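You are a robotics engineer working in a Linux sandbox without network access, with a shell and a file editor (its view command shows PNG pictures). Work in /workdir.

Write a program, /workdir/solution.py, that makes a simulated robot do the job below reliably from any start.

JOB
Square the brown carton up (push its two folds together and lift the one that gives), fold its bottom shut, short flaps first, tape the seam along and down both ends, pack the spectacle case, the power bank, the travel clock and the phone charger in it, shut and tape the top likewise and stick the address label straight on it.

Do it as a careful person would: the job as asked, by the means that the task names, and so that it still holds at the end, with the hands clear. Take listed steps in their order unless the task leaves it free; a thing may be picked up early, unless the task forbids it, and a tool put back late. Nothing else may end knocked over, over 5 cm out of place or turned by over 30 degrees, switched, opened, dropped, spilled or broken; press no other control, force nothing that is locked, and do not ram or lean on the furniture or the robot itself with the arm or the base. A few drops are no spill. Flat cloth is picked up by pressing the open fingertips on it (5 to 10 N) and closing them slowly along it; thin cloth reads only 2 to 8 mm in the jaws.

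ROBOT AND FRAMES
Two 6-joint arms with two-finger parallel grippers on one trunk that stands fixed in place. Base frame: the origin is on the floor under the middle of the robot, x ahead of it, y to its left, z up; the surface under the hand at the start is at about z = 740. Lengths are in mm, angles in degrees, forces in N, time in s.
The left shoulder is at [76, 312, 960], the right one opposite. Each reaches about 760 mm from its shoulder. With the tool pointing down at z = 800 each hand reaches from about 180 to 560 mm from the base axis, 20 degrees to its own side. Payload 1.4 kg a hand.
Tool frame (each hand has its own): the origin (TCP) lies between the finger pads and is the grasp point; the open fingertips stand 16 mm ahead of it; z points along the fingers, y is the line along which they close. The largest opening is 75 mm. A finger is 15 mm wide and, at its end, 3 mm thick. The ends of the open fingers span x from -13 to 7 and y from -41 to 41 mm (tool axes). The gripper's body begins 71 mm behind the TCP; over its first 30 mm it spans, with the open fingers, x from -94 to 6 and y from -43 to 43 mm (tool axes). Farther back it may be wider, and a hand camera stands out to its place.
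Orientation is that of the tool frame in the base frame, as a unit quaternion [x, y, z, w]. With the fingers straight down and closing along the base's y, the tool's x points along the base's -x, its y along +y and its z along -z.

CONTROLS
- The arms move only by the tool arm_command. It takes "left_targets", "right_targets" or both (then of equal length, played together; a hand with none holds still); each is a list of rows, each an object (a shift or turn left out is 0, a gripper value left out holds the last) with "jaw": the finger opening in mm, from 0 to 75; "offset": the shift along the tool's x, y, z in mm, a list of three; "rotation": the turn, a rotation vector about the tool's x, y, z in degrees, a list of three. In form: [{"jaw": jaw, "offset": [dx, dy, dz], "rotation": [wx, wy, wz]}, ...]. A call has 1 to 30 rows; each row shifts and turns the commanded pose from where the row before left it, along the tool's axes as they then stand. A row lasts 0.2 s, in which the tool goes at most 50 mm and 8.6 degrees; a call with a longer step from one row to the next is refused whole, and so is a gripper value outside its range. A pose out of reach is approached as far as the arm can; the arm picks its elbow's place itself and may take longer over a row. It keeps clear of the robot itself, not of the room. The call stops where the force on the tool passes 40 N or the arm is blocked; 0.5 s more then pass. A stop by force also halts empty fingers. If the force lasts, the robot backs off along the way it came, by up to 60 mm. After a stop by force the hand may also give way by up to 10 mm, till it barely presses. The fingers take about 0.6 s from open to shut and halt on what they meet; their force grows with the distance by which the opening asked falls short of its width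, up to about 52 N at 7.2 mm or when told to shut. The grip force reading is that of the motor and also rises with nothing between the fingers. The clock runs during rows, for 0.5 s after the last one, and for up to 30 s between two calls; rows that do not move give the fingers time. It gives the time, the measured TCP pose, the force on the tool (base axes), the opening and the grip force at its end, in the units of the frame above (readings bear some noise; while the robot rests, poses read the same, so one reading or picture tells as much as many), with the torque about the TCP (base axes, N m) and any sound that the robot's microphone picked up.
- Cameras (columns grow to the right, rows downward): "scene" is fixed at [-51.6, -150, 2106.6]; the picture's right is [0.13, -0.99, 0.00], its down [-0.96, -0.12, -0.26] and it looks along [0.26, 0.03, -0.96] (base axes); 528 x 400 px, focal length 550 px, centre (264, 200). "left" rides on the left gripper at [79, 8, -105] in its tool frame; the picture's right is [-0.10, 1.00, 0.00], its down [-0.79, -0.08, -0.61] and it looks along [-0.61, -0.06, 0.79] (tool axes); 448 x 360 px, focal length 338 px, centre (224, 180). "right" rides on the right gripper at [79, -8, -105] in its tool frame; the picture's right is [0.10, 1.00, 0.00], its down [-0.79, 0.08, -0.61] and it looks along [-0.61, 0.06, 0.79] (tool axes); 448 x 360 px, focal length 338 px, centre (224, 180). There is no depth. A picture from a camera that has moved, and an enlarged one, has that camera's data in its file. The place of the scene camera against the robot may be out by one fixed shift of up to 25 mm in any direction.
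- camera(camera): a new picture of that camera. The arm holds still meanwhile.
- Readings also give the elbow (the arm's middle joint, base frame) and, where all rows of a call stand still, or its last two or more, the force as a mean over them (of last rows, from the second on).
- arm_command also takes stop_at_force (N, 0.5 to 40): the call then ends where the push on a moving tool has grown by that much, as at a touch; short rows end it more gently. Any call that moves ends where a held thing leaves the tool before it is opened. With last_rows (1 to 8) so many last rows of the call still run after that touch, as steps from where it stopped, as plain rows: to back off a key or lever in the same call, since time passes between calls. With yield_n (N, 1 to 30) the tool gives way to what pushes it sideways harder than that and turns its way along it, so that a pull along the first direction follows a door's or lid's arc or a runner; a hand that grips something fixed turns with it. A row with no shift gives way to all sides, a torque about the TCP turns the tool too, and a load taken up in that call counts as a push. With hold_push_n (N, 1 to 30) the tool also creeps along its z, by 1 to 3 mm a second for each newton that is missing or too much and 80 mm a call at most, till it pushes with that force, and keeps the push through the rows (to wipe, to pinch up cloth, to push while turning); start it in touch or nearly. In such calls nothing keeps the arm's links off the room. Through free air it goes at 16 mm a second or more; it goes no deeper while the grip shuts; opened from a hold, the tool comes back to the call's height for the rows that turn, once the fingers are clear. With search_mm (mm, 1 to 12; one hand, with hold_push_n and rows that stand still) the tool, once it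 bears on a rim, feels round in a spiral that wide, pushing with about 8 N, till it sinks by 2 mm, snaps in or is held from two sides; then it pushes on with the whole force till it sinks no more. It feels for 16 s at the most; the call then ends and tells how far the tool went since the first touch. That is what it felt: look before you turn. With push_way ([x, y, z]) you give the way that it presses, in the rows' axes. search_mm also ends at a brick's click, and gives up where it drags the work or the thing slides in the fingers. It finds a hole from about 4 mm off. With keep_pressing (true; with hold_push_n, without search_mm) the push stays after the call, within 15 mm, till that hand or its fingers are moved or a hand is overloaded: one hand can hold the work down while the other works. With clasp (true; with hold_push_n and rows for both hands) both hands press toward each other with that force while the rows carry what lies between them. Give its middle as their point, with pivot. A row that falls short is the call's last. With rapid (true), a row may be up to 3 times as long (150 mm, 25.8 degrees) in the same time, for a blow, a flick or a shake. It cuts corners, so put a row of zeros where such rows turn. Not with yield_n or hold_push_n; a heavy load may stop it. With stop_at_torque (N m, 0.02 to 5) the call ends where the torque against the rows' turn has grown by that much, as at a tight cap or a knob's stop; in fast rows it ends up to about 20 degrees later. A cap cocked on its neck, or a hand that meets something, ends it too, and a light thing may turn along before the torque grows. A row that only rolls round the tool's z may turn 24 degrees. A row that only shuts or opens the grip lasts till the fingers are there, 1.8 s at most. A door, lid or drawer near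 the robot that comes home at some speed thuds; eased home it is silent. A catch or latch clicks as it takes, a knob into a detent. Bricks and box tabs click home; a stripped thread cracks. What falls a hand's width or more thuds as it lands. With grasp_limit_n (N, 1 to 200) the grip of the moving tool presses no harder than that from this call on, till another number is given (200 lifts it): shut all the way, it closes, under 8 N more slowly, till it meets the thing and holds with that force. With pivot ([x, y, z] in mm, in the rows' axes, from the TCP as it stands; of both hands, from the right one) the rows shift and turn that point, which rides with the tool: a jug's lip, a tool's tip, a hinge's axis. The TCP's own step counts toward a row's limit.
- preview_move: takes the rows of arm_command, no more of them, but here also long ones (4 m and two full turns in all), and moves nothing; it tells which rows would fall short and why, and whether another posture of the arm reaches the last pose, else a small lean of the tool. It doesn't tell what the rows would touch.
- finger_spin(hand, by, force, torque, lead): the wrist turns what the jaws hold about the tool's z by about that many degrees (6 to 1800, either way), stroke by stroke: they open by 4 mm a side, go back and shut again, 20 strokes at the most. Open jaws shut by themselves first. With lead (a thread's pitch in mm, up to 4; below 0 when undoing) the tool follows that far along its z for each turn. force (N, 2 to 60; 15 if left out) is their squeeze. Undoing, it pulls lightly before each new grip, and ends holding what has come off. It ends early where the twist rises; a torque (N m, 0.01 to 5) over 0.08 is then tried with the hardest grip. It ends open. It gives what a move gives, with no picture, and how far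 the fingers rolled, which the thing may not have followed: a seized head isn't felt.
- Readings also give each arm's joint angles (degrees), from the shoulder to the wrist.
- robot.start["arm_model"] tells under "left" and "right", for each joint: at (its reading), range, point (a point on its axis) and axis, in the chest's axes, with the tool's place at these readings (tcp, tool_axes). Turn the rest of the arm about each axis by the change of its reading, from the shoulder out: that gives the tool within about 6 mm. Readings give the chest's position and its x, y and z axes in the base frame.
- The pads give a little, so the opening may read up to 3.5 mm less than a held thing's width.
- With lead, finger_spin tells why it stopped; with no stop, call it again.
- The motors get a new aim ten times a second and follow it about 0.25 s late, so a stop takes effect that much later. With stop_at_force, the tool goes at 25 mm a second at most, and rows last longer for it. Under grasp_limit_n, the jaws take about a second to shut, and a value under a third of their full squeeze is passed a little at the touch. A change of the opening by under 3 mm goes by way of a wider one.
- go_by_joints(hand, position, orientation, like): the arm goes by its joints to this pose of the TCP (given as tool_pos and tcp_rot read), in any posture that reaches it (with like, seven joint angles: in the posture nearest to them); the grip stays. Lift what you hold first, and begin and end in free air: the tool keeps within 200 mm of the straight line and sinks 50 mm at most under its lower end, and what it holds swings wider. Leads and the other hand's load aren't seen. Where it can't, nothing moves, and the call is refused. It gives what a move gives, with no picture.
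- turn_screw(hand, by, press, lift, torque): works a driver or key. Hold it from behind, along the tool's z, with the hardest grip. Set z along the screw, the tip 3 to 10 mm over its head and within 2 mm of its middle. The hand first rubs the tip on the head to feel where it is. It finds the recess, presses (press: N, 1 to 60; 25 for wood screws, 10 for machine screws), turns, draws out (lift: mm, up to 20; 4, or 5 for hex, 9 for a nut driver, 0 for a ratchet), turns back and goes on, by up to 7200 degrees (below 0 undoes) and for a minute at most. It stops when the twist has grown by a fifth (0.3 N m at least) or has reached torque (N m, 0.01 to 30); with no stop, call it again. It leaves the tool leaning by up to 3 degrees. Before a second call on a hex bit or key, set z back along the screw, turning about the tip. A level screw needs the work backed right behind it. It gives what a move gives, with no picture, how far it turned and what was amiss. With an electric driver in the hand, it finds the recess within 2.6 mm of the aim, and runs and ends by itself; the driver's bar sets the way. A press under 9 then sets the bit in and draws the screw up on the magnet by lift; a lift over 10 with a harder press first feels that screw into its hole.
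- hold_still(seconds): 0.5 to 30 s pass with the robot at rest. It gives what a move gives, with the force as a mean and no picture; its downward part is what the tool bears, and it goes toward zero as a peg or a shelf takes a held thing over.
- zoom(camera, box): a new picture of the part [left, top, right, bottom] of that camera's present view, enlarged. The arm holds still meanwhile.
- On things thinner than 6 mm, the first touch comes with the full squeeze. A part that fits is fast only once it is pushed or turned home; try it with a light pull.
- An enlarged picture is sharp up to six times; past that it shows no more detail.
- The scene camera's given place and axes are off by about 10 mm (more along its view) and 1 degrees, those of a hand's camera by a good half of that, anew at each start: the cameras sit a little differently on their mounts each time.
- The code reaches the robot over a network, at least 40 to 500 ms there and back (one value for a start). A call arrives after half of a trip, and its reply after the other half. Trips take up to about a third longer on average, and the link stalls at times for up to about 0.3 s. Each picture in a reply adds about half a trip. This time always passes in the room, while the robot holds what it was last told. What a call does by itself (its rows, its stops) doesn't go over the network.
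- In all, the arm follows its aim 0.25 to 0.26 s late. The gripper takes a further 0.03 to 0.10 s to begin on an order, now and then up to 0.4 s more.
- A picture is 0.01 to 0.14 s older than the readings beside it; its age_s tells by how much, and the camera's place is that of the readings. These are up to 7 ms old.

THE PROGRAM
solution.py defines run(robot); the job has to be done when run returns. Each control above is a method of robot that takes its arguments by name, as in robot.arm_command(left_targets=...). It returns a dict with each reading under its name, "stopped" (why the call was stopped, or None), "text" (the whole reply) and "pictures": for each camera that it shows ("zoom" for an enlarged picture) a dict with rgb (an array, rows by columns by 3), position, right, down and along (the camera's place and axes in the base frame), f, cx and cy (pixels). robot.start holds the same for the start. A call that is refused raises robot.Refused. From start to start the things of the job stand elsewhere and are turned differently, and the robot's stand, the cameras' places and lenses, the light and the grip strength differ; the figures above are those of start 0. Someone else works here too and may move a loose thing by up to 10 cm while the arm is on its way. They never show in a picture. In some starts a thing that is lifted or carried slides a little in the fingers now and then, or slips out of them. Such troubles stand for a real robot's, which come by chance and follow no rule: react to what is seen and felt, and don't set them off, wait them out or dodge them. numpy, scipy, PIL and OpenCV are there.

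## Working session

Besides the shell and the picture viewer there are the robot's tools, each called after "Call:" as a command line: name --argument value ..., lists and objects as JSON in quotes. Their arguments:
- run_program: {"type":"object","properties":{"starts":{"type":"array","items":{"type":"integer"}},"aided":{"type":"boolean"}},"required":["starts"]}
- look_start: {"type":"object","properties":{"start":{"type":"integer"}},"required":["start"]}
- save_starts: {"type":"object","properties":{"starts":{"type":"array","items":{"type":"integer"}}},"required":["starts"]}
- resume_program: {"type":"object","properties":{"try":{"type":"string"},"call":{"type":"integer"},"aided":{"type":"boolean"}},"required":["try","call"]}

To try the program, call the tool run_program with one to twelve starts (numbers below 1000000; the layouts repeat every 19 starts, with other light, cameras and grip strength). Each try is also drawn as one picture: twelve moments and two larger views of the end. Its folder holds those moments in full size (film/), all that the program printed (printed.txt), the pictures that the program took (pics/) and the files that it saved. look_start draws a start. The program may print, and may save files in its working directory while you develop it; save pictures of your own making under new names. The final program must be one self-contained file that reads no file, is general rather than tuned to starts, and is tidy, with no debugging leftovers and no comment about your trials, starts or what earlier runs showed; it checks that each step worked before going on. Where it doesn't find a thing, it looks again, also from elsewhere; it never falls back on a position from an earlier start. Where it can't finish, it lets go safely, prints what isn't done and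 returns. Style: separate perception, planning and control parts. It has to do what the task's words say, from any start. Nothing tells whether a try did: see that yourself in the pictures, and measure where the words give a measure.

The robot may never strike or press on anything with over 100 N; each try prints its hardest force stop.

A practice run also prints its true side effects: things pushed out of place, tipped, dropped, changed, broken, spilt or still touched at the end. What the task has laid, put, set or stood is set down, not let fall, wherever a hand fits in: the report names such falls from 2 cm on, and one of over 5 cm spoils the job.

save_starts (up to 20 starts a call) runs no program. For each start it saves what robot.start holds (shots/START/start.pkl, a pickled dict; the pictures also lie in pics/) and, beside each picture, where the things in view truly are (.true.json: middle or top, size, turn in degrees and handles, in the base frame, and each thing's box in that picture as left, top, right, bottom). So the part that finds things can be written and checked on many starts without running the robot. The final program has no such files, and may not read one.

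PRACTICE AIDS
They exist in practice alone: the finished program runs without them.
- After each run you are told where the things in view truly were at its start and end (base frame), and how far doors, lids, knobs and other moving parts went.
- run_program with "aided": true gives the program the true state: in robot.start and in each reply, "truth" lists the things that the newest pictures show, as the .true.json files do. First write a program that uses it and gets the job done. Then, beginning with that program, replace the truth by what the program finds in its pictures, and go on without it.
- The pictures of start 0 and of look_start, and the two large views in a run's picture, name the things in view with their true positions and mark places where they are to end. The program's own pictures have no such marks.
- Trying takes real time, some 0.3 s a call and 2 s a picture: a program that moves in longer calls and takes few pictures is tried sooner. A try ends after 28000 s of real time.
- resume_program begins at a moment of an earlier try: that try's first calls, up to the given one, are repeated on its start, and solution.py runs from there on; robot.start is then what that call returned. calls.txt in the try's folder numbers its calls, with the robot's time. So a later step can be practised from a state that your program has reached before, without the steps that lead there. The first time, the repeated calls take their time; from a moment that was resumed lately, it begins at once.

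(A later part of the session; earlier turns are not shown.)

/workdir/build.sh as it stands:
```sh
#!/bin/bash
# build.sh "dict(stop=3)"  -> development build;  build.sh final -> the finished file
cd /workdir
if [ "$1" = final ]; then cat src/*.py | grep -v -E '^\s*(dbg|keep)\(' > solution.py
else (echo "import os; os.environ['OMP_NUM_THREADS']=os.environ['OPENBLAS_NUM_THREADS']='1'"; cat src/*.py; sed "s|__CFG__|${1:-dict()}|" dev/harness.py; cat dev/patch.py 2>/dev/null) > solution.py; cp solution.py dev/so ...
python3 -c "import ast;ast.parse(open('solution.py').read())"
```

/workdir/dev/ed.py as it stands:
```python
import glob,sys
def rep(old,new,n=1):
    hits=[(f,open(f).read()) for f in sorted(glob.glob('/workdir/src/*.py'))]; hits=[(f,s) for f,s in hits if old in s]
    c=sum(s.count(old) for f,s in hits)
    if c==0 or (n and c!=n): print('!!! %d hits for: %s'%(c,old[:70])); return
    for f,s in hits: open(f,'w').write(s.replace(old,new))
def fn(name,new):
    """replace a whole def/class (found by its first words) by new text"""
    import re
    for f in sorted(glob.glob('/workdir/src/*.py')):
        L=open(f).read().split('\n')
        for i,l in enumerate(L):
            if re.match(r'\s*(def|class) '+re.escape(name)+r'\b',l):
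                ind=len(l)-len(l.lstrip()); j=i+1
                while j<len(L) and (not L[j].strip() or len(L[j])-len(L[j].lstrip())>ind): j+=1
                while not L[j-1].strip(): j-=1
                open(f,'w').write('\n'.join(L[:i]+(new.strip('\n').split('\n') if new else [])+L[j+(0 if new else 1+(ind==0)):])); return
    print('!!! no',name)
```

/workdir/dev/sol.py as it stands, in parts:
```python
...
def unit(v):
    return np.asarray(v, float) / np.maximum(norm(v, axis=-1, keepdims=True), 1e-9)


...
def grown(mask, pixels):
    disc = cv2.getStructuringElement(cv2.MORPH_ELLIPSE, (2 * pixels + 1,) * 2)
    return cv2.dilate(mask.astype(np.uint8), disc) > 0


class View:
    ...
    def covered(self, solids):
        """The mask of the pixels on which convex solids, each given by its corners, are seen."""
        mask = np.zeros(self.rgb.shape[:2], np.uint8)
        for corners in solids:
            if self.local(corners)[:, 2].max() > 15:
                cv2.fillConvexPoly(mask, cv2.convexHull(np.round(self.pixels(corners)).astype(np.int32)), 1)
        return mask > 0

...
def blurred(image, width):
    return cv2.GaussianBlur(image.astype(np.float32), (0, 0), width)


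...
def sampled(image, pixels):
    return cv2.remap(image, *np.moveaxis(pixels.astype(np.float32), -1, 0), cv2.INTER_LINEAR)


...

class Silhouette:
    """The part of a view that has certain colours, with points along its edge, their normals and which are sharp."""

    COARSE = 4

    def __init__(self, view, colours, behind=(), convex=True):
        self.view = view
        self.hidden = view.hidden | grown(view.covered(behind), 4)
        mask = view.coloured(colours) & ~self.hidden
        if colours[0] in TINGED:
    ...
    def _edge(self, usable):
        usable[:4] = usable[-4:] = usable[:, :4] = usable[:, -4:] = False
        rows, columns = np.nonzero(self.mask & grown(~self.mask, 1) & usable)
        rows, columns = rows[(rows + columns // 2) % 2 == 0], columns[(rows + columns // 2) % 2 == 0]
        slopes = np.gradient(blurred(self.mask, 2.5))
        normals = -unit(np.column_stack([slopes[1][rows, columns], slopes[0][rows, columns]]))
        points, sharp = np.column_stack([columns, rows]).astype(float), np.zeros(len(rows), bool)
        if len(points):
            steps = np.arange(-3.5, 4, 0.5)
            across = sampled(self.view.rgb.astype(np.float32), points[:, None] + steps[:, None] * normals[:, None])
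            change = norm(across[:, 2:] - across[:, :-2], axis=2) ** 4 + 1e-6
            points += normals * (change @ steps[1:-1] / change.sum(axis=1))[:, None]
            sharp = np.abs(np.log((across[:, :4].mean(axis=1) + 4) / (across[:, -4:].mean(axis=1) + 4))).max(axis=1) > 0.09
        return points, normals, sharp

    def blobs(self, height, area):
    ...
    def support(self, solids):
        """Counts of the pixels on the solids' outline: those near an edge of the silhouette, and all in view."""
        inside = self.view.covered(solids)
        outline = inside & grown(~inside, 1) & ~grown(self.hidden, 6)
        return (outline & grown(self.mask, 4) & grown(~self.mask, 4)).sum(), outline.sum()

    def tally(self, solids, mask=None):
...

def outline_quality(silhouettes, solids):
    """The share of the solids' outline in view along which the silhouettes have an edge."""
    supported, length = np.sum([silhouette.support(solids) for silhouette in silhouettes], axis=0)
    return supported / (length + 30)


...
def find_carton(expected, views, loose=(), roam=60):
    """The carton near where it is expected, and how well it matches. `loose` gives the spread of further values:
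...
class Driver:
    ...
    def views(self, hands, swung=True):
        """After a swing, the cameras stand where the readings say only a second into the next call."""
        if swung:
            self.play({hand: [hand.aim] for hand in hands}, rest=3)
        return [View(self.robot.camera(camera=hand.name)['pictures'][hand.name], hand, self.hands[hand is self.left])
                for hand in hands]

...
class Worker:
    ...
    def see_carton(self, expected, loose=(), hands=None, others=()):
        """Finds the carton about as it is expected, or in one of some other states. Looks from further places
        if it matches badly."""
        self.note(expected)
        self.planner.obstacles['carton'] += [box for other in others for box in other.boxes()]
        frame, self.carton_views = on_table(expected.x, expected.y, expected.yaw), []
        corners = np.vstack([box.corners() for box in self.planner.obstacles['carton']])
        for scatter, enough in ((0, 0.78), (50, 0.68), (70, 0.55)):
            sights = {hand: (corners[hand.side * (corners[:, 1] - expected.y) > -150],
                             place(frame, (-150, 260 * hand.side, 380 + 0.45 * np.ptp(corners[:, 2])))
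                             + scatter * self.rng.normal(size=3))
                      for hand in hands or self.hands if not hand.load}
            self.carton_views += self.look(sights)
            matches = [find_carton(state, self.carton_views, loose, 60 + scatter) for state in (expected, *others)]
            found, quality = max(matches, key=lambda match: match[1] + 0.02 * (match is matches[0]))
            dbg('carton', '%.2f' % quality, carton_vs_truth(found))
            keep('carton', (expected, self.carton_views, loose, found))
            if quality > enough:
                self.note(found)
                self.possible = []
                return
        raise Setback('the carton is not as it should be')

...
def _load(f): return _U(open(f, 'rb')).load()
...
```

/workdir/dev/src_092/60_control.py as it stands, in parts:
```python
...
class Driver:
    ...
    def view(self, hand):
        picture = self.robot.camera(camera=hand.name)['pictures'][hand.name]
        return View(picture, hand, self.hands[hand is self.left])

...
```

```bash
cd /workdir && dev/s 108 75 526 549 210 | grep "^#"; dev/s 108 67 227 248 210 | grep "^#"; python3 - <<'EOF'
import sys; sys.path.insert(0,'dev')
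from ed import *
rep('''        """Counts of the pixels on the solids' outline: those near an edge of the silhouette, and all in view."""
        inside = self.view.covered(solids)
        outline = inside & grown(~inside, 1) & ~grown(self.hidden, 6)
        return (outline & grown(self.mask, 4) & grown(~self.mask, 4)).sum(), outline.sum()
''','''        """For each pixel in view on the solids' outline, how far the picture and the silhouette have an edge there."""
        inside = self.view.covered(solids)
        rows, columns = np.nonzero(inside & grown(~inside, 1) & ~grown(self.hidden, 6))
        logs = np.log(blurred(self.view.rgb, 1.2) + 12)
        across = cross_sections(logs, rows, columns, outward(inside, rows, columns), np.arange(-5, 6))
        in_picture = np.abs(across[:, 3:] - across[:, :-3]).max(axis=(1, 2)) > 0.1
        return 0.7 * in_picture + 0.3 * (grown(self.mask, 4) & grown(~self.mask, 4))[rows, columns]
''')
rep('''        slopes = np.gradient(blurred(self.mask, 2.5))
        normals = -unit(np.column_stack([slopes[1][rows, columns], slopes[0][rows, columns]]))
        points, sharp = np.column_stack([columns, rows]).astype(float), np.zeros(len(rows), bool)
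        if len(points):
            steps = np.arange(-3.5, 4, 0.5)
            across = sampled(self.view.rgb.astype(np.float32), points[:, None] + steps[:, None] * normals[:, None])
            change = norm(across[:, 2:] - across[:, :-2], axis=2) ** 4 + 1e-6
            points += normals * (change @ steps[1:-1] / change.sum(axis=1))[:, None]
            sharp = np.abs(np.log((across[:, :4].mean(axis=1) + 4) / (across[:, -4:].mean(axis=1) + 4))).max(axis=1) > 0.09
        return points, normals, sharp
''','''        normals, steps = outward(self.mask, rows, columns), np.arange(-3.5, 4, 0.5)
        across = cross_sections(self.view.rgb.astype(np.float32), rows, columns, normals, steps)
        change = norm(across[:, 2:] - across[:, :-2], axis=2) ** 4 + 1e-6
        points = np.column_stack([columns, rows]) + normals * (change @ steps[1:-1] / change.sum(axis=1))[:, None]
        sharp = np.abs(np.log((across[:, :4].mean(axis=1) + 4) / (across[:, -4:].mean(axis=1) + 4))).max(axis=1) > 0.09
        return points, normals, sharp
''')
rep('''class Silhouette:
''','''def outward(mask, rows, columns):
    """The normals of a mask's edge at some of its pixels."""
    slopes = np.gradient(blurred(mask, 2.5))
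    return -unit(np.column_stack([slopes[1][rows, columns], slopes[0][rows, columns]]))


def cross_sections(image, rows, columns, normals, steps):
    """An image's colours at some steps from pixels along their normals."""
    pixels = np.column_stack([columns, rows])[:, None] + steps[:, None] * normals[:, None]
    return sampled(image, pixels) if len(rows) else np.zeros((0, len(steps), 3))


class Silhouette:
''')
fn('outline_quality','''def outline_quality(silhouettes, solids):
    """The share of the solids' outline in view along which an edge is seen."""
    support = np.concatenate([silhouette.support(solids) for silhouette in silhouettes])
    return support.sum() / (len(support) + 30)
''')
rep("((0, 0.78), (50, 0.68), (70, 0.55))","((0, 0.86), (50, 0.8), (70, 0.72))")
rep("match[1] + 0.02 * (match is matches[0])","match[1] + 0.015 * (match is matches[0])")
EOF
./build.sh "dict()"; cat > /tmp/t5.py <<'EOF'
import glob,re
np.set_printoptions(precision=2)
R=[];names=[]
rng=np.random.default_rng(int(sys.argv[1]))
for d in sorted(glob.glob('runs/108_*'))[int(sys.argv[1])::2]:
    for f in sorted(glob.glob(d+'/k_*carton.pkl'))[int(d[-1])%2::2]:
        (e,views,loose,c),t=sol._load(f); views=views[-2:]
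        s=rng.choice([-1,1],2)
        for v,k in zip(views,s): v._kinds=None; v.arm.table_tint=v.arm.table_tint+0.4*k*np.array([.105,-.125,0])
        c2,q=sol.find_carton(e,views,loose)
        R.append([q,np.hypot(c2.x-c.x,c2.y-c.y),abs(c2.yaw-c.yaw),abs(c2.corner-c.corner),np.abs(np.subtract(c2.flaps,c.flaps)).max()]); names.append(f[5:-11].replace('start','').replace('/k_0','@')+str(s))
R=np.array(R); print(len(R))
for p in (0,5,50,90,100): print(p,np.percentile(R,p,axis=0))
for i in np.argsort(-R[:,1]-R[:,2]-R[:,4]/3)[:6]: print(names[i],R[i])
EOF
dev/py 0 < /tmp/t5.py > /tmp/o0 & dev/py 1 < /tmp/t5.py; wait; cat /tmp/o0
```

```text
# 528 (-18, 0) [-18.7 -24.5] [ 0.3 0.2 -2.3] [-1.4 0.4 -1.2] 
# 529 (0, 0) [-0.9 -7. ] [-0.7 -0.8 -1.1] [-0.4 -1.6 1.3] 
# 530 (12, 4) [10.4 10.4] [-2. 1.5 -3.4] [ 2.1 -2.8 -3.2] 
# 531 (26, 7) [21.9 17.3] [-4.9 1.6 -2.9] [ 8.6 -3.2 -1.1] 
# 532 (36, 8) [26. 24.1] [-9.8 -0.1 -0.4] [11.3 -3.4 0.7] 
# 533 (36, 9.3) [37.4 32. ] [-4.4 0.4 -3.3] [ 8. -2.9 -0.3] 
# 534 (36, 10.6) [51.5 48.9] [ 1.6 3.5 -9.4] [-2.2 -4.3 -5.9] 
# 535 (68, 7.6) [71. 70.7] [-4.4 2.2 -7.2] [ 0.8 -4.5 -5.6] 
# 536 (84, 7.5) [84.4 84.6] [-7.7 2. -4.7] [ 3.2 -5.3 -4.5] 
# 537 (91, 8.5) [84.4 87.5] [-7. 1.5 1.7] [ 3.6 -4.5 -0.8] 
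# 539 left [1, -1] 
# 544 carton 0.77 398,-126/1.9 c90.3 f[55 33 88 88] err [-2.3 -1.6 1.9] | 
# 548 carton 0.76 398,-125/1.9 c90.1 f[55 40 88 88] err [-2.3 -1.7 1.9] | 
# 548 SETBACK a flap did not go down | <lambda>:2695 fold:2421
# 229 (-18, 0) [-18.3 -25.7] [ 0.8 3. -2.7] [0.5 0. 0.4] 
# 230 (0, 0) [-2.1 -7.6] [-1.9 0.4 -0.5] [-0.4 -1.9 -2.6] 
# 231 (12, 4) [12. 10.4] [-0.2 2.6 -1.6] [ 2.1 -3. -4.3] 
# 232 (26, 7) [23.9 17.5] [-2.3 1.7 -1.5] [ 8.6 -2.5 -2.5] 
# 233 (36, 8) [38.4 26.5] [ 1.4 2.1 -3. ] [ 9.3 -2.4 -0.4] 
# 234 (36, 9.3) [47.9 33.2] [ 5.5 3.6 -6.5] [ 6.9 -1.6 -0.6] 
# 235 (50, 8) [55. 45.9] [ 2.6 2.5 -5.8] [ 4.3 -0.7 -0.7] 
# 236 (68, 7.6) [71. 55.1] [-2.7 2.3 -6.7] [16.7 -0.5 0.5] 
# 237 (68, 9.6) [83.8 59.3] [ -7.8 3. -13.3] [18.4 -1.2 2.2] 
# 238 (68, 11.6) [82.6 61.2] [-9.5 1.9 -7.1] [25.8 -0.9 2.8] 
# 239 (84, 7.5) [83.8 59.6] [-9.8 2.8 -4.5] [29.2 -1.1 5.9] 
# 240 (91, 8.5) [83.3 66.2] [-9.2 2.2 2.4] [37.3 -1.4 5.2] 
# 242 left [1] 
# 247 carton 0.90 367,-124/-5.5 c90.7 f[54 24 88 88] err [-2.7 0.1 0. ] | 
# 247 SETBACK a flap did not go down | <lambda>:2695 fold:2421
71
0 [0.49 0.   0.   0.   0.  ]
5 [0.8  0.14 0.02 0.   0.  ]
50 [0.86 0.61 0.15 0.09 0.  ]
90 [0.91 1.97 0.58 0.78 2.1 ]
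100 [ 0.94 11.15  1.36  3.62 12.3 ]
108_69@304[-1  1] [ 0.49 11.15  0.16  3.62  0.  ]
108_64@600[-1 -1] [0.82 4.36 1.36 0.22 3.82]
108_71@351[1 1] [0.79 6.04 0.5  0.09 0.  ]
108_64@224[-1  1] [ 0.79  0.24  0.27  0.23 12.3 ]
108_69@244[-1 -1] [0.86 2.62 0.79 0.   0.  ]
108_71@599[-1 -1] [0.84 1.95 0.36 0.31 2.1 ]
72
0 [0.4  0.08 0.   0.   0.  ]
5 [0.74 0.17 0.01 0.   0.  ]
50 [0.87 1.08 0.18 0.15 0.  ]
90 [0.93 3.79 1.22 1.59 0.53]
100 [ 0.95 11.85  3.24  2.45  6.19]
108_70@137[-1  1] [ 0.4  11.85  0.36  0.    0.  ]
108_70@225[1 1] [0.77 2.9  3.24 0.   0.  ]
108_60@177[ 1 -1] [0.87 5.4  0.69 0.   0.  ]
108_65@158[-1  1] [0.66 5.29 0.65 1.61 0.  ]
108_70@200[ 1 -1] [0.92 5.17 0.54 0.35 0.  ]
108_65@246[1 1] [0.82 4.46 1.15 2.09 0.  ]
```

```bash
cd /workdir; cat build.sh; wc -l src/*.py; cat dev/harness.py
```

```text
#!/bin/bash
# build.sh "dict(stop=3)"  -> development build;  build.sh final -> the finished file
cd /workdir
if [ "$1" = final ]; then cat src/*.py | grep -v -E '^\s*(dbg|keep)\(' > solution.py
else (echo "import os; os.environ['OMP_NUM_THREADS']=os.environ['OPENBLAS_NUM_THREADS']='1'"; cat src/*.py; sed "s|__CFG__|${1:-dict()}|" dev/harness.py; cat dev/patch.py 2>/dev/null) > solution.py; cp solution.py dev/sol.py; fi
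python3 -c "import ast;ast.parse(open('solution.py').read())"
   171 src/10_geometry.py
   226 src/20_robot.py
   169 src/30_things.py
   171 src/40_views.py
   287 src/45_finding.py
   197 src/50_planning.py
   384 src/55_movements.py
   201 src/60_control.py
   325 src/65_handling.py
   604 src/70_job.py
  2735 total

# ---- development harness (not part of the final file) ----
import os, pickle, time, sys, traceback, hashlib, json, io
np.set_printoptions(precision=1, suppress=True, linewidth=200)
cv2.setNumThreads(1)
CFG = __CFG__
class _H: n = 0; truth = {}; log = None; last = None; t0 = time.time(); k = 0
def _f(a): return '%.1f' % a if isinstance(a, (float, np.floating)) else '{' + ' '.join(f'{k}={_f(v)}' for k, v in a.items()) + '}' if isinstance(a, dict) else str(a)
def leads(tracks, batch, reply):
    m = re.search(r'in row (\d+)', reply['stopped'] or ''); row = batch[int(m[1]) - 1 if m else -1]; o = []
    for h in tracks:
        d = apart(h.tool(row[h][0]), h.tool(h.read))
        if d[0] > 95 or m: o += ['lead', h.name[0], '%.0f/%.0f' % d, np.round(row[h][0] - h.read).astype(int)]
    return o
def dbg(*a, echo=False):
    if not a: return
    print('#', _H.n, *map(_f, a), file=_H.log, flush=True)
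    if echo: print('<%d %s>' % (_H.n, str(a[1])[:60]), end=' ')
class _P(pickle.Pickler):
    def persistent_id(s, o):
        if isinstance(o, _Spy): return '@robot'
        if callable(o) and 'patch.<locals>' in getattr(o, '__qualname__', ''): return '@robot'
        if isinstance(o, type) and globals().get(o.__name__) is o and o.__module__ == __name__: return o.__name__
class _U(pickle.Unpickler):
    def persistent_load(s, k): return getattr(_H, 'spy', None) if k == '@robot' else globals()[k]
def _dump(o, f):
    with open(f, 'wb') as g: _P(g).dump(o)
def _load(f): return _U(open(f, 'rb')).load()
def keep(name, data):
    _H.k += 1; _dump((data, _H.truth), f'k_{_H.n:04d}_{name}.pkl')
def _key(r): return hashlib.md5(repr([round(r['clock'], 0) * 0, r['left_joint angles'], r['right_joint angles']]).encode()).hexdigest()[:12]
def T(name): return _H.truth.get(name)
def tr(*names):
    o = []
    for k, t in _H.truth.items():
        if 'now' in t and abs(t['now']) > 2.5 and not names: o.append(''.join(w[0] for w in k.split()) + ':%.0f' % t['now'] + '?' * (t['n'] < _H.n))
        if k in names or (k == 'brown carton' and not names): o.append('%s %d,%d,%d y%d t%d' % (k[-6:], *t['centre'], t['yaw'], t['tilt']) + '?' * (t['n'] < _H.n))
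    return ' '.join(sorted(o))
def vs_truth(th, pose):
    t = T(th.name) or T('red ' + th.name)
    if pose is None: return 'none'
    p = place(pose, (-141.5, 51, 0) if 'gun' in th.name else (0, 0, 0))[:2]; o = '%.0f,%.0f/%.0f' % (*p, heading(pose))
    return o + (' err %.1f,%.1f/%.1f' % (*(p - t['centre'][:2]), wrap(heading(pose) - t['yaw'] - 90 * ('gun' not in th.name), th.symmetry)) if t else '')
def carton_vs_truth(c):
    o = '%.0f,%.0f/%.1f c%.1f f%s' % (c.x, c.y, c.yaw, c.corner, np.round(c.flaps).astype(int)); t = T('brown carton')
    if not t: return o
    e = min((c.wall(k)[0][:3, 3] - t['centre'] for k in (0, 1)), key=norm)
    return o + ' err %s | %s' % (e, tr())
class _Spy:
    def __init__(s, r): s._r = r; s.start = r.start; s.Refused = r.Refused; s._see(r.start)
    def _see(s, r):
        for t in r.get('truth') or []: _H.truth[t['name'].replace('brown carton ', '')] = dict(t, n=_H.n)
        if 'left_tool_pos' in r: _H.last = r
    def __getattr__(s, name):
        def call(**kw):
            try: r = getattr(s._r, name)(**kw)
            except s.Refused as e: dbg('REFUSED', name, e); raise
            _H.n += 1; s._see(r)
            ex = ' | '.join(l for l in r['text'].split('\n') if not l.startswith(('left_', 'right_', 'chest', 'clock', 'left joints', 'right joints', 'stops so far')))
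            if name not in ('camera', 'zoom', 'preview_move'): print(_H.n, name[:3], ' '.join(f"{h[0]}{np.round(r[h+'_tool_pos']).astype(int).tolist()} w{r[h+'_width']:.0f}".replace(', ', ',') for h in ('left', 'right') if h + '_targets' in kw or kw.get('hand') == h), tr(), '!! ' + ex if ex else '', file=_H.log, flush=True)
            return r
        return call
def run(robot):
    _H.log = open('log.txt', 'w'); _H.spy = spy = _Spy(robot); first = 0
    if robot.start['clock'] > 0:
        f = CFG.get('state') or f'/workdir/states/{_key(robot.start)}.pkl'
        job, first, _H.n, _H.truth = _load(f); spy._see(robot.start); job.driver._take(robot.start); first = CFG.get('first', first)
    else: job = Job(spy)
    if 'patch' in globals(): patch(job)
    for k, (name, step) in list(enumerate(job.steps()))[first:CFG.get('stop')]:
        dbg('STEP', k, name)
        try: job.attempt(step, CFG.get('tries', 6))
        except Exception as e:
            dbg(traceback.format_exc()); print('FAIL', k, name, _H.n, repr(e)[:200]); break
        job.driver.wait(0.5)
        _dump((job, k + 1, _H.n, _H.truth), f'/workdir/states/{_key(_H.last)}.pkl'); _dump((job, k + 1, _H.n, _H.truth), f'state_{k + 1}.pkl')
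        print(f'{k + 1}@{_H.n}', end=' '); dbg('DONE', k, 'clock', _H.last['clock'], 'real', time.time() - _H.t0, 'cpu', time.process_time())
    print('real', round(time.time() - _H.t0), 'cpu', round(time.process_time()))
def explain(P, paths, ignore=(), touching=(), alone=False):
    o = []; J = {}; W = {}
    for arm, aims in paths.items():
        J[arm] = q = arm.solve(np.array([a.pose for a in aims])); W[arm] = w = max(arm.width if a.jaw is None else a.jaw for a in aims)
        l = q + arm.effort_for(q, [a.force for a in aims], aims[0].at) / STIFFNESS
        for tag, z in (('', q), ('*', l)):
            m = np.minimum(z - arm.offsets - JOINT_RANGE[0], JOINT_RANGE[1] - z + arm.offsets); i, j = np.unravel_index(m.argmin(), m.shape)
            if m.min() < 5 and (not tag or np.abs(l - q)[i].max() > 1): o.append(f'{arm.name[0]}{i}{tag}J{j + 1}={z[i, j]:.0f}')
        for n in P.obstacles:
            if n in ignore or not P.obstacles[n]: continue
            g = P.room_gap(arm, l if n == 'robot' else q, w, set(P.obstacles) - {n}, touching)
            if g.min() < 7:
                c, r = arm.spheres(q[g.argmin()], w); s = np.abs(np.min([b.distance(c) - r for b in P.obstacles[n]], 0) - g.min()).argmin()
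                o.append(f'{arm.name[0]}{g.argmin()}s{s}:{n[-7:]}={g.min():.0f}')
    if not alone:
        a = next(iter(paths)); b = P.other(a); g = P.arm_gap(a, J[a], W[a], J.get(b), W.get(b))
        if g.min() < 8: o.append(f'arms{g.argmin()}={g.min():.0f}')
    C = {a: a.commands_for(J[a], a.effort_for(J[a], [m.force for m in paths[a]], paths[a][0].at)) for a in paths}
    for a in paths:
        c, r = a.spheres(C[a], W[a], as_read=True)
        for k, b in enumerate(ROBOT_BODY):
            g = b.distance(c[..., :-3, :]) - r[:-3]; i, j = np.unravel_index(g.argmin(), g.shape)
            if g.min() < 16: o.append(f'G{k}{a.name[0]}{i}s{j - len(r)}={g.min():.0f}')
    if len(C) == 2:
        g = sphere_gaps(*[x for a in C for x in a.spheres(C[a], W[a], as_read=True)])
        if g.min() < 12: o.append(f'Garms{g.argmin()}={g.min():.0f}')
    return ' '.join(o)
class _C(float): pass
_best = Planner.best
def _best2(P, paths_for, settings, penalty=None, **k):
    ch, c = _best(P, paths_for, settings, penalty, **k); c = _C(c); c.why = explain(P, paths_for(**ch), **k) + (' pen%.1f' % penalty(**ch) if penalty else ''); return ch, c
Planner.best = _best2
_f0 = _f
def _f(a): return '%.1f %s' % (a, a.why) if isinstance(a, _C) else _f0(a)
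def snap(job, name):
    job.driver.wait(0.5); _dump((job, 0, _H.n, _H.truth), f'/workdir/states/{name}.pkl'); print(name, '@', _H.n)
def zoom_at(job, camera, point, half, name):
    p = job.driver.robot.camera(camera=camera)['pictures'][camera]; d = np.array(point) - p['position']; z = d @ p['along']
    u, v, h = p['cx'] + p['f'] * (d @ p['right']) / z, p['cy'] + p['f'] * (d @ p['down']) / z, p['f'] * half / z
    H, W = np.shape(p['rgb'])[:2]; box = [int(max(u - h, 0)), int(max(v - .8 * h, 0)), int(min(u + h, W)), int(min(v + .8 * h, H))]
    cv2.imwrite(f'z_{name}.png', np.array(job.driver.robot.zoom(camera=camera, box=box)['pictures']['zoom']['rgb'], np.uint8)[..., ::-1])
_route = Planner.route
def _route2(P, arm, goal, jaw=None, ignore=()):
    try: return _route(P, arm, goal, jaw)
    except Setback as e: raise Setback(f"{e} [from: {explain(P, {arm: [Aim(arm.pose, jaw)]}, ignore)}] [to: {explain(P, {arm: [Aim(arm.tool(goal), jaw)]}, ignore)}]")
Planner.route = _route2
```

```bash
cd /workdir; cat src/70_job.py | head -330
```

```text
# ======================================================================================================
# THE JOB
# ======================================================================================================

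class Job(Worker):
    """The steps of the job."""

    def __init__(self, robot):
        super().__init__(robot)
        self.station = None         # where the carton stands while it is worked on
        self.turning_y = None       # where it has room to be turned over
        self.gun_home = None
        self.views = []             # the pictures taken for the calibration
        self.taped = set()          # the ends of the carton that have their strip
        self.labelling = None

    def calibrate(self):
        """Learns the arms' and the cameras' errors from pictures of the leaflet, and where that stands."""
        obstacles = self.planner.obstacles
        obstacles['unseen things'] = [Box(shift(600, 0, TABLE), vec(600, 1500, 100))]
        obstacles['leaflet'] = [Box(shift(830, -250, TABLE), vec(300, 350, 300))]
        obstacles['unseen back'] = [Box(shift(740, 0, 1000), vec(100, 1500, 900))]
        calibration, views, target = Calibration(self.hands), [], vec(600, -230, TABLE + 130)
        for _ in range(3):
            tours = [self.planner.varied_look_postures(hand, target, 11) for hand in self.hands]
            for postures in zip(*tours):
                self.travel(dict(zip(self.hands, postures)), OPEN)
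                views += self.driver.views(self.hands)
            matches = matched_features(views)
            miss = calibration.fit(views, matches)
            self.leaflet = find_leaflet(feature_points(views, matches, 0.8), 3, self.rng)
            dbg('cal', len(matches[0]), '%.2f' % miss, self.leaflet.pose[:3, 3], self.leaflet.half, self.leaflet.pose[:3, 2] * 10, T('carton leaflet'))
            if self.leaflet and len(matches[0]) > 1500 and miss < 0.8:
                obstacles['leaflet'] = [self.leaflet]
                obstacles['unseen back'] = [Box(shift(self.leaflet.pose[0, 3] + 210, 0, 1000), vec(100, 1500, 900))]
                self.views = views
                return
            target = self.leaflet.pose[:3, 3] if self.leaflet else target + (0, 200, 0)
        raise Setback('the cameras could not be calibrated')

    def leaflet_foot(self, y):
        """The x at which the leaflet meets the table."""
        normal, middle = self.leaflet.pose[:3, 2], self.leaflet.pose[:3, 3]
        return middle[0] - normal[1:] @ (vec(y, TABLE) - middle[1:]) / normal[0]

    def survey(self):
        """Finds the table's edges and all the things."""
        views = self.sweep_table()
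        Calibration(self.hands).fit(self.views + views, matched_features(self.views + views))
        self.views = []
        for hand in self.hands:
            hand.table_tint = table_tint([view for view in views if view.arm is hand])
        self.table = self.planner.table = TableTop(views, self.leaflet.pose[0, 3] + 20)
        keep('survey', (views, self.leaflet))
        dbg('table', self.table.outline.min(0), self.table.outline.max(0))
        things = sorted((self.gun, self.feeder, *self.items), key=lambda thing: 'white' in thing.colours)
        missing = [thing for thing in things if not self.spot(thing, views)]
        if missing:
            self.seek(missing)
        self.gun_home = self.gun.pose
        middle = self.leaflet.pose[1, 3]
        rough, _ = find_carton(Carton(self.leaflet_foot(middle) - 170, middle), views, roam=120)
        self.note(rough)
        self.lay_out()

    def lay_out(self):
        """Chooses the carton's station: in reach of both arms, on the table, before the leaflet, beside the feeder."""
        def clear(x, y, beyond=0):
            needed = Box(on_table(x, y), vec(WIDTH / 2 + CARD + beyond, LENGTH / 2 + CARD, TUBE))
            return all(needed.distance(box.corners()).min() > 5 for box in self.feeder.boxes())

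        right_end = min(self.table.outline[:, 0, 1].min(), place(self.gun.pose, Gun.MASS_CENTRE)[1] - 140)
        self.planner.obstacles.update({'unseen things': [], 'right side': wall_at(right_end - 5)})
        x = next(x for x in range(415, 600, 5) if self.table.room([(x - WIDTH / 2, -122)]) > 22)
        x = min(x, self.leaflet_foot(-122) - WIDTH / 2 - 16)
        spots = [(max(x - away, min(x, 388)), -122 - away) for away in range(0, 200, 2)]
        self.station = *next(spot for spot in spots if clear(*spot)), 1.5
        self.turning_y = next(y for _, y in spots if clear(self.station[0], y, beyond=40))
        dbg('station', self.station, self.turning_y)

    def needed_slide(self):
        """How far the flat carton has to go from the robot, and can go, before it is opened."""
        reach = np.vstack(self.carton.solids())[:, 0]
        return max(min(DECK_FRONT + 48 - reach.min(), self.leaflet_foot(self.carton.y) - 14 - reach.max()), 0)

    def make_room(self):
        """Moves aside the items that lie where the hands and the carton will need to be."""
        station = on_table(*self.station)
        zones = [Box(station @ shift(-20, -100), vec(125, 270, 200)), Box(station @ shift(-100), vec(100, 150, 200))]
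        for slid in (0, self.needed_slide()):
            fold = on_table(self.carton.x, self.carton.y, self.carton.yaw) @ shift(slid, Squaring.FOLD)
            zones += [Box(fold @ shift(25, -80), vec(90, 230, 200)), Box(fold @ shift(0, -100), vec(135, 140, 200))]
        for item in sorted(self.items, key=lambda item: -item.pose[1, 3]):
            if min(zone.distance(item.solids()[0]).min() for zone in zones) < 0:
                self.move_item(item, product(range(240, 560, 30), range(40, 400, 30)),
                               lambda pose: self.crowding(item, pose, zones) + norm(pose[:2, 3] - (340, 200)) / 200)

    def plan_squaring(self):
        slide = self.needed_slide()

        def paths(**settings):
            way = Squaring(self.carton, slide, **settings)
            return {self.left: [way.left(12, 40), way.left(12, 2), way.left(0, 2, -way.push(0) - 2 * UP),
                                way.left(angle=60), way.left(angle=95), way.left(150, 130, angle=95)],
                    self.right: [way.right(20, 40), way.right(20, 2), way.right(0, 8, way.push(0)),
                                 way.right(angle=60), way.right(angle=95), way.right(angle=140)]}

        settings = dict(x=(0, 12), left_tilt=(38, 8), left_late_tilt=(53, 4), left_lean=(-5, 15), right_tilt=(35, 5),
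                        right_lean=(-8, 12))
        chosen, cost = self.planner.best(paths, settings, ignore=('carton',), touching=('table',))
        dbg('squaring', slide, chosen, cost)
        return Squaring(self.carton, slide, **chosen)

    def square_up(self):
        """Pushes the folds together, lifts the right one and carries it well past square, as the card springs back."""
        left, right, move = self.left, self.right, self.driver.move
        self.see_carton(self.carton)
        way = self.plan_squaring()
        height = wanted = (8, 9.3, 7, 8.5)[self.failures % 4] # of the right fingertips: they have to meet the upper card

        def tips():
            return place(inv(way.frame), [left.tip, right.tip])

        def at_fold(out, angle, force=(0, 0, 0)):
            return way.right(out, right_level + np.interp(angle, (0, 90), (height, -2)), force, angle)

        self.travel({left: way.left(12, 45), right: way.right(16, 45)}, 0)
        move({left: way.left(12, 12), right: way.right(16, 12)}, BRISK)
        move({left: way.left(12, -2, (0, 0, -3)), right: way.right(16, -2, (0, 0, -3))}, CREEP, rest=1)
        (_, stop, left_level), (_, _, right_level) = tips()
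        dbg('levels', tips().ravel())
        clear, way.left_fold = 16 + stop - way.left_fold, stop
        self.possible = [way.opened_to(corner) for corner in (2, 25, 55, 87)]
        for _ in range(5):
            move({right: [at_fold(clear, way.first_angle), at_fold(-3, way.first_angle, (0, 2, 0))]}, CREEP)
            too_high = height + right.error()[2] - wanted
            dbg('contact', tips().ravel(), height, too_high)
            if abs(too_high) < 1.2:
                break
            height -= 0.8 * too_high
        out = np.clip(stop - tips()[1, 1] - LENGTH - WIDTH * cos(way.first_angle), -4, 12)
        for angle in way.stages():
            push = way.push(angle)
            move({left: way.left(0, left_level, -push - 2 * UP, angle), right: at_fold(out, angle, push)}, rest=angle < 15)
            radius = norm((tips()[1] - tips()[0])[1:] + (LENGTH + 2, 0))
            dbg(angle, radius, tips().ravel(), tr())
            if radius > WIDTH + 12:
                move({right: at_fold(out, way.first_angle, push)})
                raise Setback('the fold did not give')
            if radius < WIDTH - 18:
                raise Setback('the fingers slid off the fold')

        def over(angle, force):
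            return at_fold(out, angle, force * unit(vec(0, cos(angle), -sin(angle) - 2 * (angle > 136))))

        self.note(way.opened_to(87))
        move({right: over(95, 4)})
        move({left: [left.here(), left.here().moved(along(way.frame, 0, 25, 50))]})
        move({left: way.left(135, 130, angle=95)}, BRISK)
        move({right: [over(angle, 4 - (angle > 136)) for angle in (105, 115, 125, 135, 141, 146)]})
        dbg('over', tips().ravel(), tr())
        self.driver.wait(16)
        move({right: [over(angle, 0) for angle in (135, 125, 105, 85)]})
        move({right: right.aim.moved(along(way.frame, 0, -50, 40))})
        self.see_carton(self.carton, loose=(10,), others=self.possible[:3])
        if self.carton.corner < 78:
            raise Setback('the carton sprang back')

    def stationed(self, carton, **otherwise):
        """The carton as it would be at its station, drawn back from there if it would touch the leaflet."""
        x, y, yaw = self.station
        placed = replace(carton, **{**dict(x=x, y=y, yaw=yaw, corner=90.0), **otherwise})
        return replace(placed, x=x + min(self.leaflet_foot(placed.y) - 10 - np.vstack(placed.solids())[:, 0].max(), 0))

    def at_station(self, slack=1.0):
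        wanted = self.stationed(self.carton)
        distance, angle = apart(self.carton.pose, wanted.pose)
        cramped = self.carton.x < min(wanted.x - 6 * slack, DECK_FRONT + 242)
        return distance < 12 * slack and angle < 2 * slack and abs(self.carton.corner - 90) < 4 and not cramped

    def set_straight(self, slack=1.0):
        """Clasps the carton and sets it down again till it stands square at its station."""
        for _ in range(3):
            if not self.at_station(slack):
                self.tumble(0)

    def tumble(self, angle=90, **outcome):
        """Turns the carton over by an angle and sets it down at its station."""
        if angle and self.carton.lying == outcome['lying']:
            return

        def way_for(yaw, **settings):
            landing = dict(outcome, y=self.turning_y, yaw=self.station[2] + yaw) if angle else {}
            return Tumble(self.carton, self.stationed(self.carton, **landing), angle, **settings)

        def paths(**settings):
            way = way_for(**settings)
            return self.both(lambda side: way.approach(side)[:2] + way.carry(side)[::2] + way.leave(side)[1:])

        def penalty(**settings):
            turning, landing = way_for(**settings).swept()
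            return sum(2 * shortfall(box.distance(turning).min(), 8 + angle / 6) + shortfall(box.distance(landing).min(), 8)
                       for box in (self.leaflet, DECK, *self.feeder.boxes()))

        settings = dict(Tumble.SETTINGS, yaw=(0, 14))
        if self.carton.lying and not angle:
            settings['middle'] = (-55, 8)       # one fingertip over the other keeps the end walls upright
        chosen, cost = self.planner.best(paths, settings, penalty, ignore=('carton',))
        dbg('tumble', chosen, cost)
        if cost > 15 and angle and not self.at_station(2):
            self.tumble(0)
            return self.tumble(angle, **outcome)
        way = way_for(**chosen)
        self.travel(self.both(lambda side: way.approach(side)[0]), way.JAW)
        self.driver.move(self.both(lambda side: way.approach(side)[1:] + way.carry(side)[:2]))
        dbg('span', norm(self.left.tip - self.right.tip), self.left.error(), self.right.error(), tr())
        if abs(norm(self.left.tip - self.right.tip) - way.SPAN) > 20:
            self.driver.move(self.both(lambda side: way.carry(side)[:1] + way.approach(side)[::-1]))
            raise Setback('the hands missed the carton')
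        self.possible = [way.after, self.stationed(self.carton, y=way.after.y)]
        self.driver.move(self.both(lambda side: way.carry(side)[2:-2]), 70)
        dbg('turned', norm(self.left.tip - self.right.tip), self.left.error(), self.right.error(), tr())
        self.driver.move(self.both(lambda side: way.carry(side)[-2:]), CREEP)
        dbg('down', norm(self.left.tip - self.right.tip), self.left.error(), self.right.error(), tr())
        self.driver.move(self.both(way.leave))
        self.see_carton(way.after, loose=(5,), others=self.possible[1:] if angle else ())
        if self.carton.lying != way.after.lying:
            self.possible = [way.after]
            raise Setback('the carton did not turn over')

    def shift_gun(self, pose_for, settings, paths_for=lambda pose: []):
        """Lifts the gun a little and lays it down at the best of the poses that some settings give."""
        def way_for(tilt, roll, last_roll, **others):
            return gun_grip(tilt, roll), gun_grip(tilt, last_roll), pose_for(**others)

        def paths(**chosen):
            grip, last_grip, pose = way_for(**chosen)
            return {self.right: [Aim(at, Gun.JAW).moved(up * UP) for at in (self.gun.pose @ grip, pose @ last_grip)
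                                 for up in (0, self.HOVER)] + paths_for(pose)}

        def plan():
            chosen, cost = self.planner.best(
                paths, dict(tilt=(0, 15), roll=(0, 10), last_roll=(0, 6), **settings),
                lambda **chosen: self.gun_crowding(way_for(**chosen)[2]), ignore=(self.gun.name,), touching=('table',), alone=True)
            dbg('gun shift', chosen, cost)
            return way_for(**chosen)

        _, last_grip, pose = self.pick_up(self.right, self.gun, plan)
        self.set_down(self.right, self.gun, last_grip, pose)

    def gun_crowding(self, pose):
        centres, radii = place(pose, Gun.SPHERES[:, :3]), Gun.SPHERES[:, 3]
        flat = on_table(self.carton.x, self.carton.y, self.carton.yaw)
        others = [self.leaflet, DECK, *self.planner.obstacles['right side'],
                  Box(on_table(*self.station), vec(130, 250, 200)), Box(flat, vec(110, Squaring.FOLD + 85, 200))]
        return (shortfall(self.table.room([place(pose, Gun.MASS_CENTRE)]), 40)
                + shortfall(min((box.distance(centres) - radii).min() for box in others), 25))

    def ready_gun(self, tolerance=1):
        """Turns the gun on the table, if need be, so that the wrist can take it the way round that taping needs."""
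        def taking(pose):
            return [Aim(pose @ Taping.GRIP, Gun.JAW).moved(up * UP) for up in (0, self.HOVER)]

        def pose_for(x, y, turned):
            return shift(x, y) @ self.gun.pose @ shift(*Gun.ROLL) @ rz(turned) @ shift(*-vec(*Gun.ROLL))

        strain = self.planner.strain({self.right: taking(self.gun.pose)}, (self.gun.name,), ('table',), alone=True)
        if strain + self.gun_crowding(self.gun.pose) > tolerance:
            self.shift_gun(pose_for, dict(x=(0, 60), y=(0, 60), turned=(20, 30)),
                           lambda pose: taking(pose) + taking(shift(10, -10) @ pose @ rz(-3)))

    def return_gun(self):
        """Lays the gun back as it was found."""
        for _ in range(3):
            self.inspect(self.right, self.gun)
            distance, angle = apart(self.gun.pose @ shift(*Gun.MASS_CENTRE), self.gun_home @ shift(*Gun.MASS_CENTRE))
            if distance < 20 and angle < 10:
                return
            self.shift_gun(lambda: self.gun_home, {})
        raise Setback('the tape gun does not stay in its place')

    def fold(self, folding):
        """Folds two opposite flaps in, far and long enough for their creases to take a set."""
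        self.set_straight(1 if self.carton.other_end_shut else 2)
        chosen, cost = self.planner.best(lambda **settings: self.both(folding(self.carton, **settings).outline),
                                         folding.SETTINGS, lambda **settings: folding(self.carton, **settings).penalty(),
                                         ignore=('carton',))
        dbg('fold', chosen, cost)
        way = folding(self.carton, **chosen)
        self.travel(self.both(way.approach), 0)
        self.possible = [way.folded_to(way.RESTING), *way.half_done()]
        for sides in way.turns():
            self.push_flaps(way, [hand for hand in self.hands if hand.side in sides])
        self.driver.wait(8)
        went_down = [hand.side for hand in self.hands if norm(hand.error()) < 30]
        self.driver.move(self.both(way.leave))
        dbg('left', went_down, tr())
        self.see_carton(way.folded_to(way.RESTING, went_down), loose=(3, 15, 15), others=way.half_done() * (len(went_down) < 2))
        if not all(map(folding(self.carton).is_set, way.FLAPS)):
            raise Setback('a flap did not go down')

    def push_flaps(self, way, hands):
        """Pushes the flaps of some hands in, stage by stage, and harder where they catch."""
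        reached = {hand: -90.0 for hand in hands}
        for angle, force in way.STAGES:
            for extra in way.HARDER.get(angle, (0,)):
                if min(reached.values()) < 0.9 * angle or (angle > 60 and not extra):
                    self.driver.move({hand: way.aim(hand.side, angle + 3 * extra, force + extra * way.SHARE[hand.side],
                                                    square_to=reached[hand] + (12 if extra else 25)) for hand in hands})
                    reached = {hand: way.reached(hand.side, hand.tip) for hand in hands}
                    dbg((angle, force + extra), np.array([*reached.values()]), self.left.error(), self.right.error(), tr())
            if angle in way.HARDER and min(reached.values()) < 0.65 * angle:
                self.driver.move({hand: [way.aim(hand.side, reached[hand]), way.aim(hand.side, 0), way.approach(hand.side)]
                                  for hand in hands})
                raise Setback('a flap is caught')

    def hold_shut(self):
        """Presses both long flaps down with the left fingers, one on each side of the seam."""
        if self.carton.flaps == SHUT:
            self.see_carton(replace(self.carton, flaps=AJAR), loose=(3, 15, 15))
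        self.set_straight()
        chosen, cost = self.planner.best(lambda **settings: {self.left: holding_down(self.carton, **settings)},
                                         dict(tilt=(42, 5)), ignore=('carton',), alone=True)
        dbg('hold', chosen, cost)
        first, *further = holding_down(self.carton, **chosen)
        self.travel({self.left: first}, first.jaw)
        for aim in further:
            self.driver.move({self.left: aim})
            dbg('hold', self.left.error(), tr())
        if abs(self.left.error()[2]) > 12:
```

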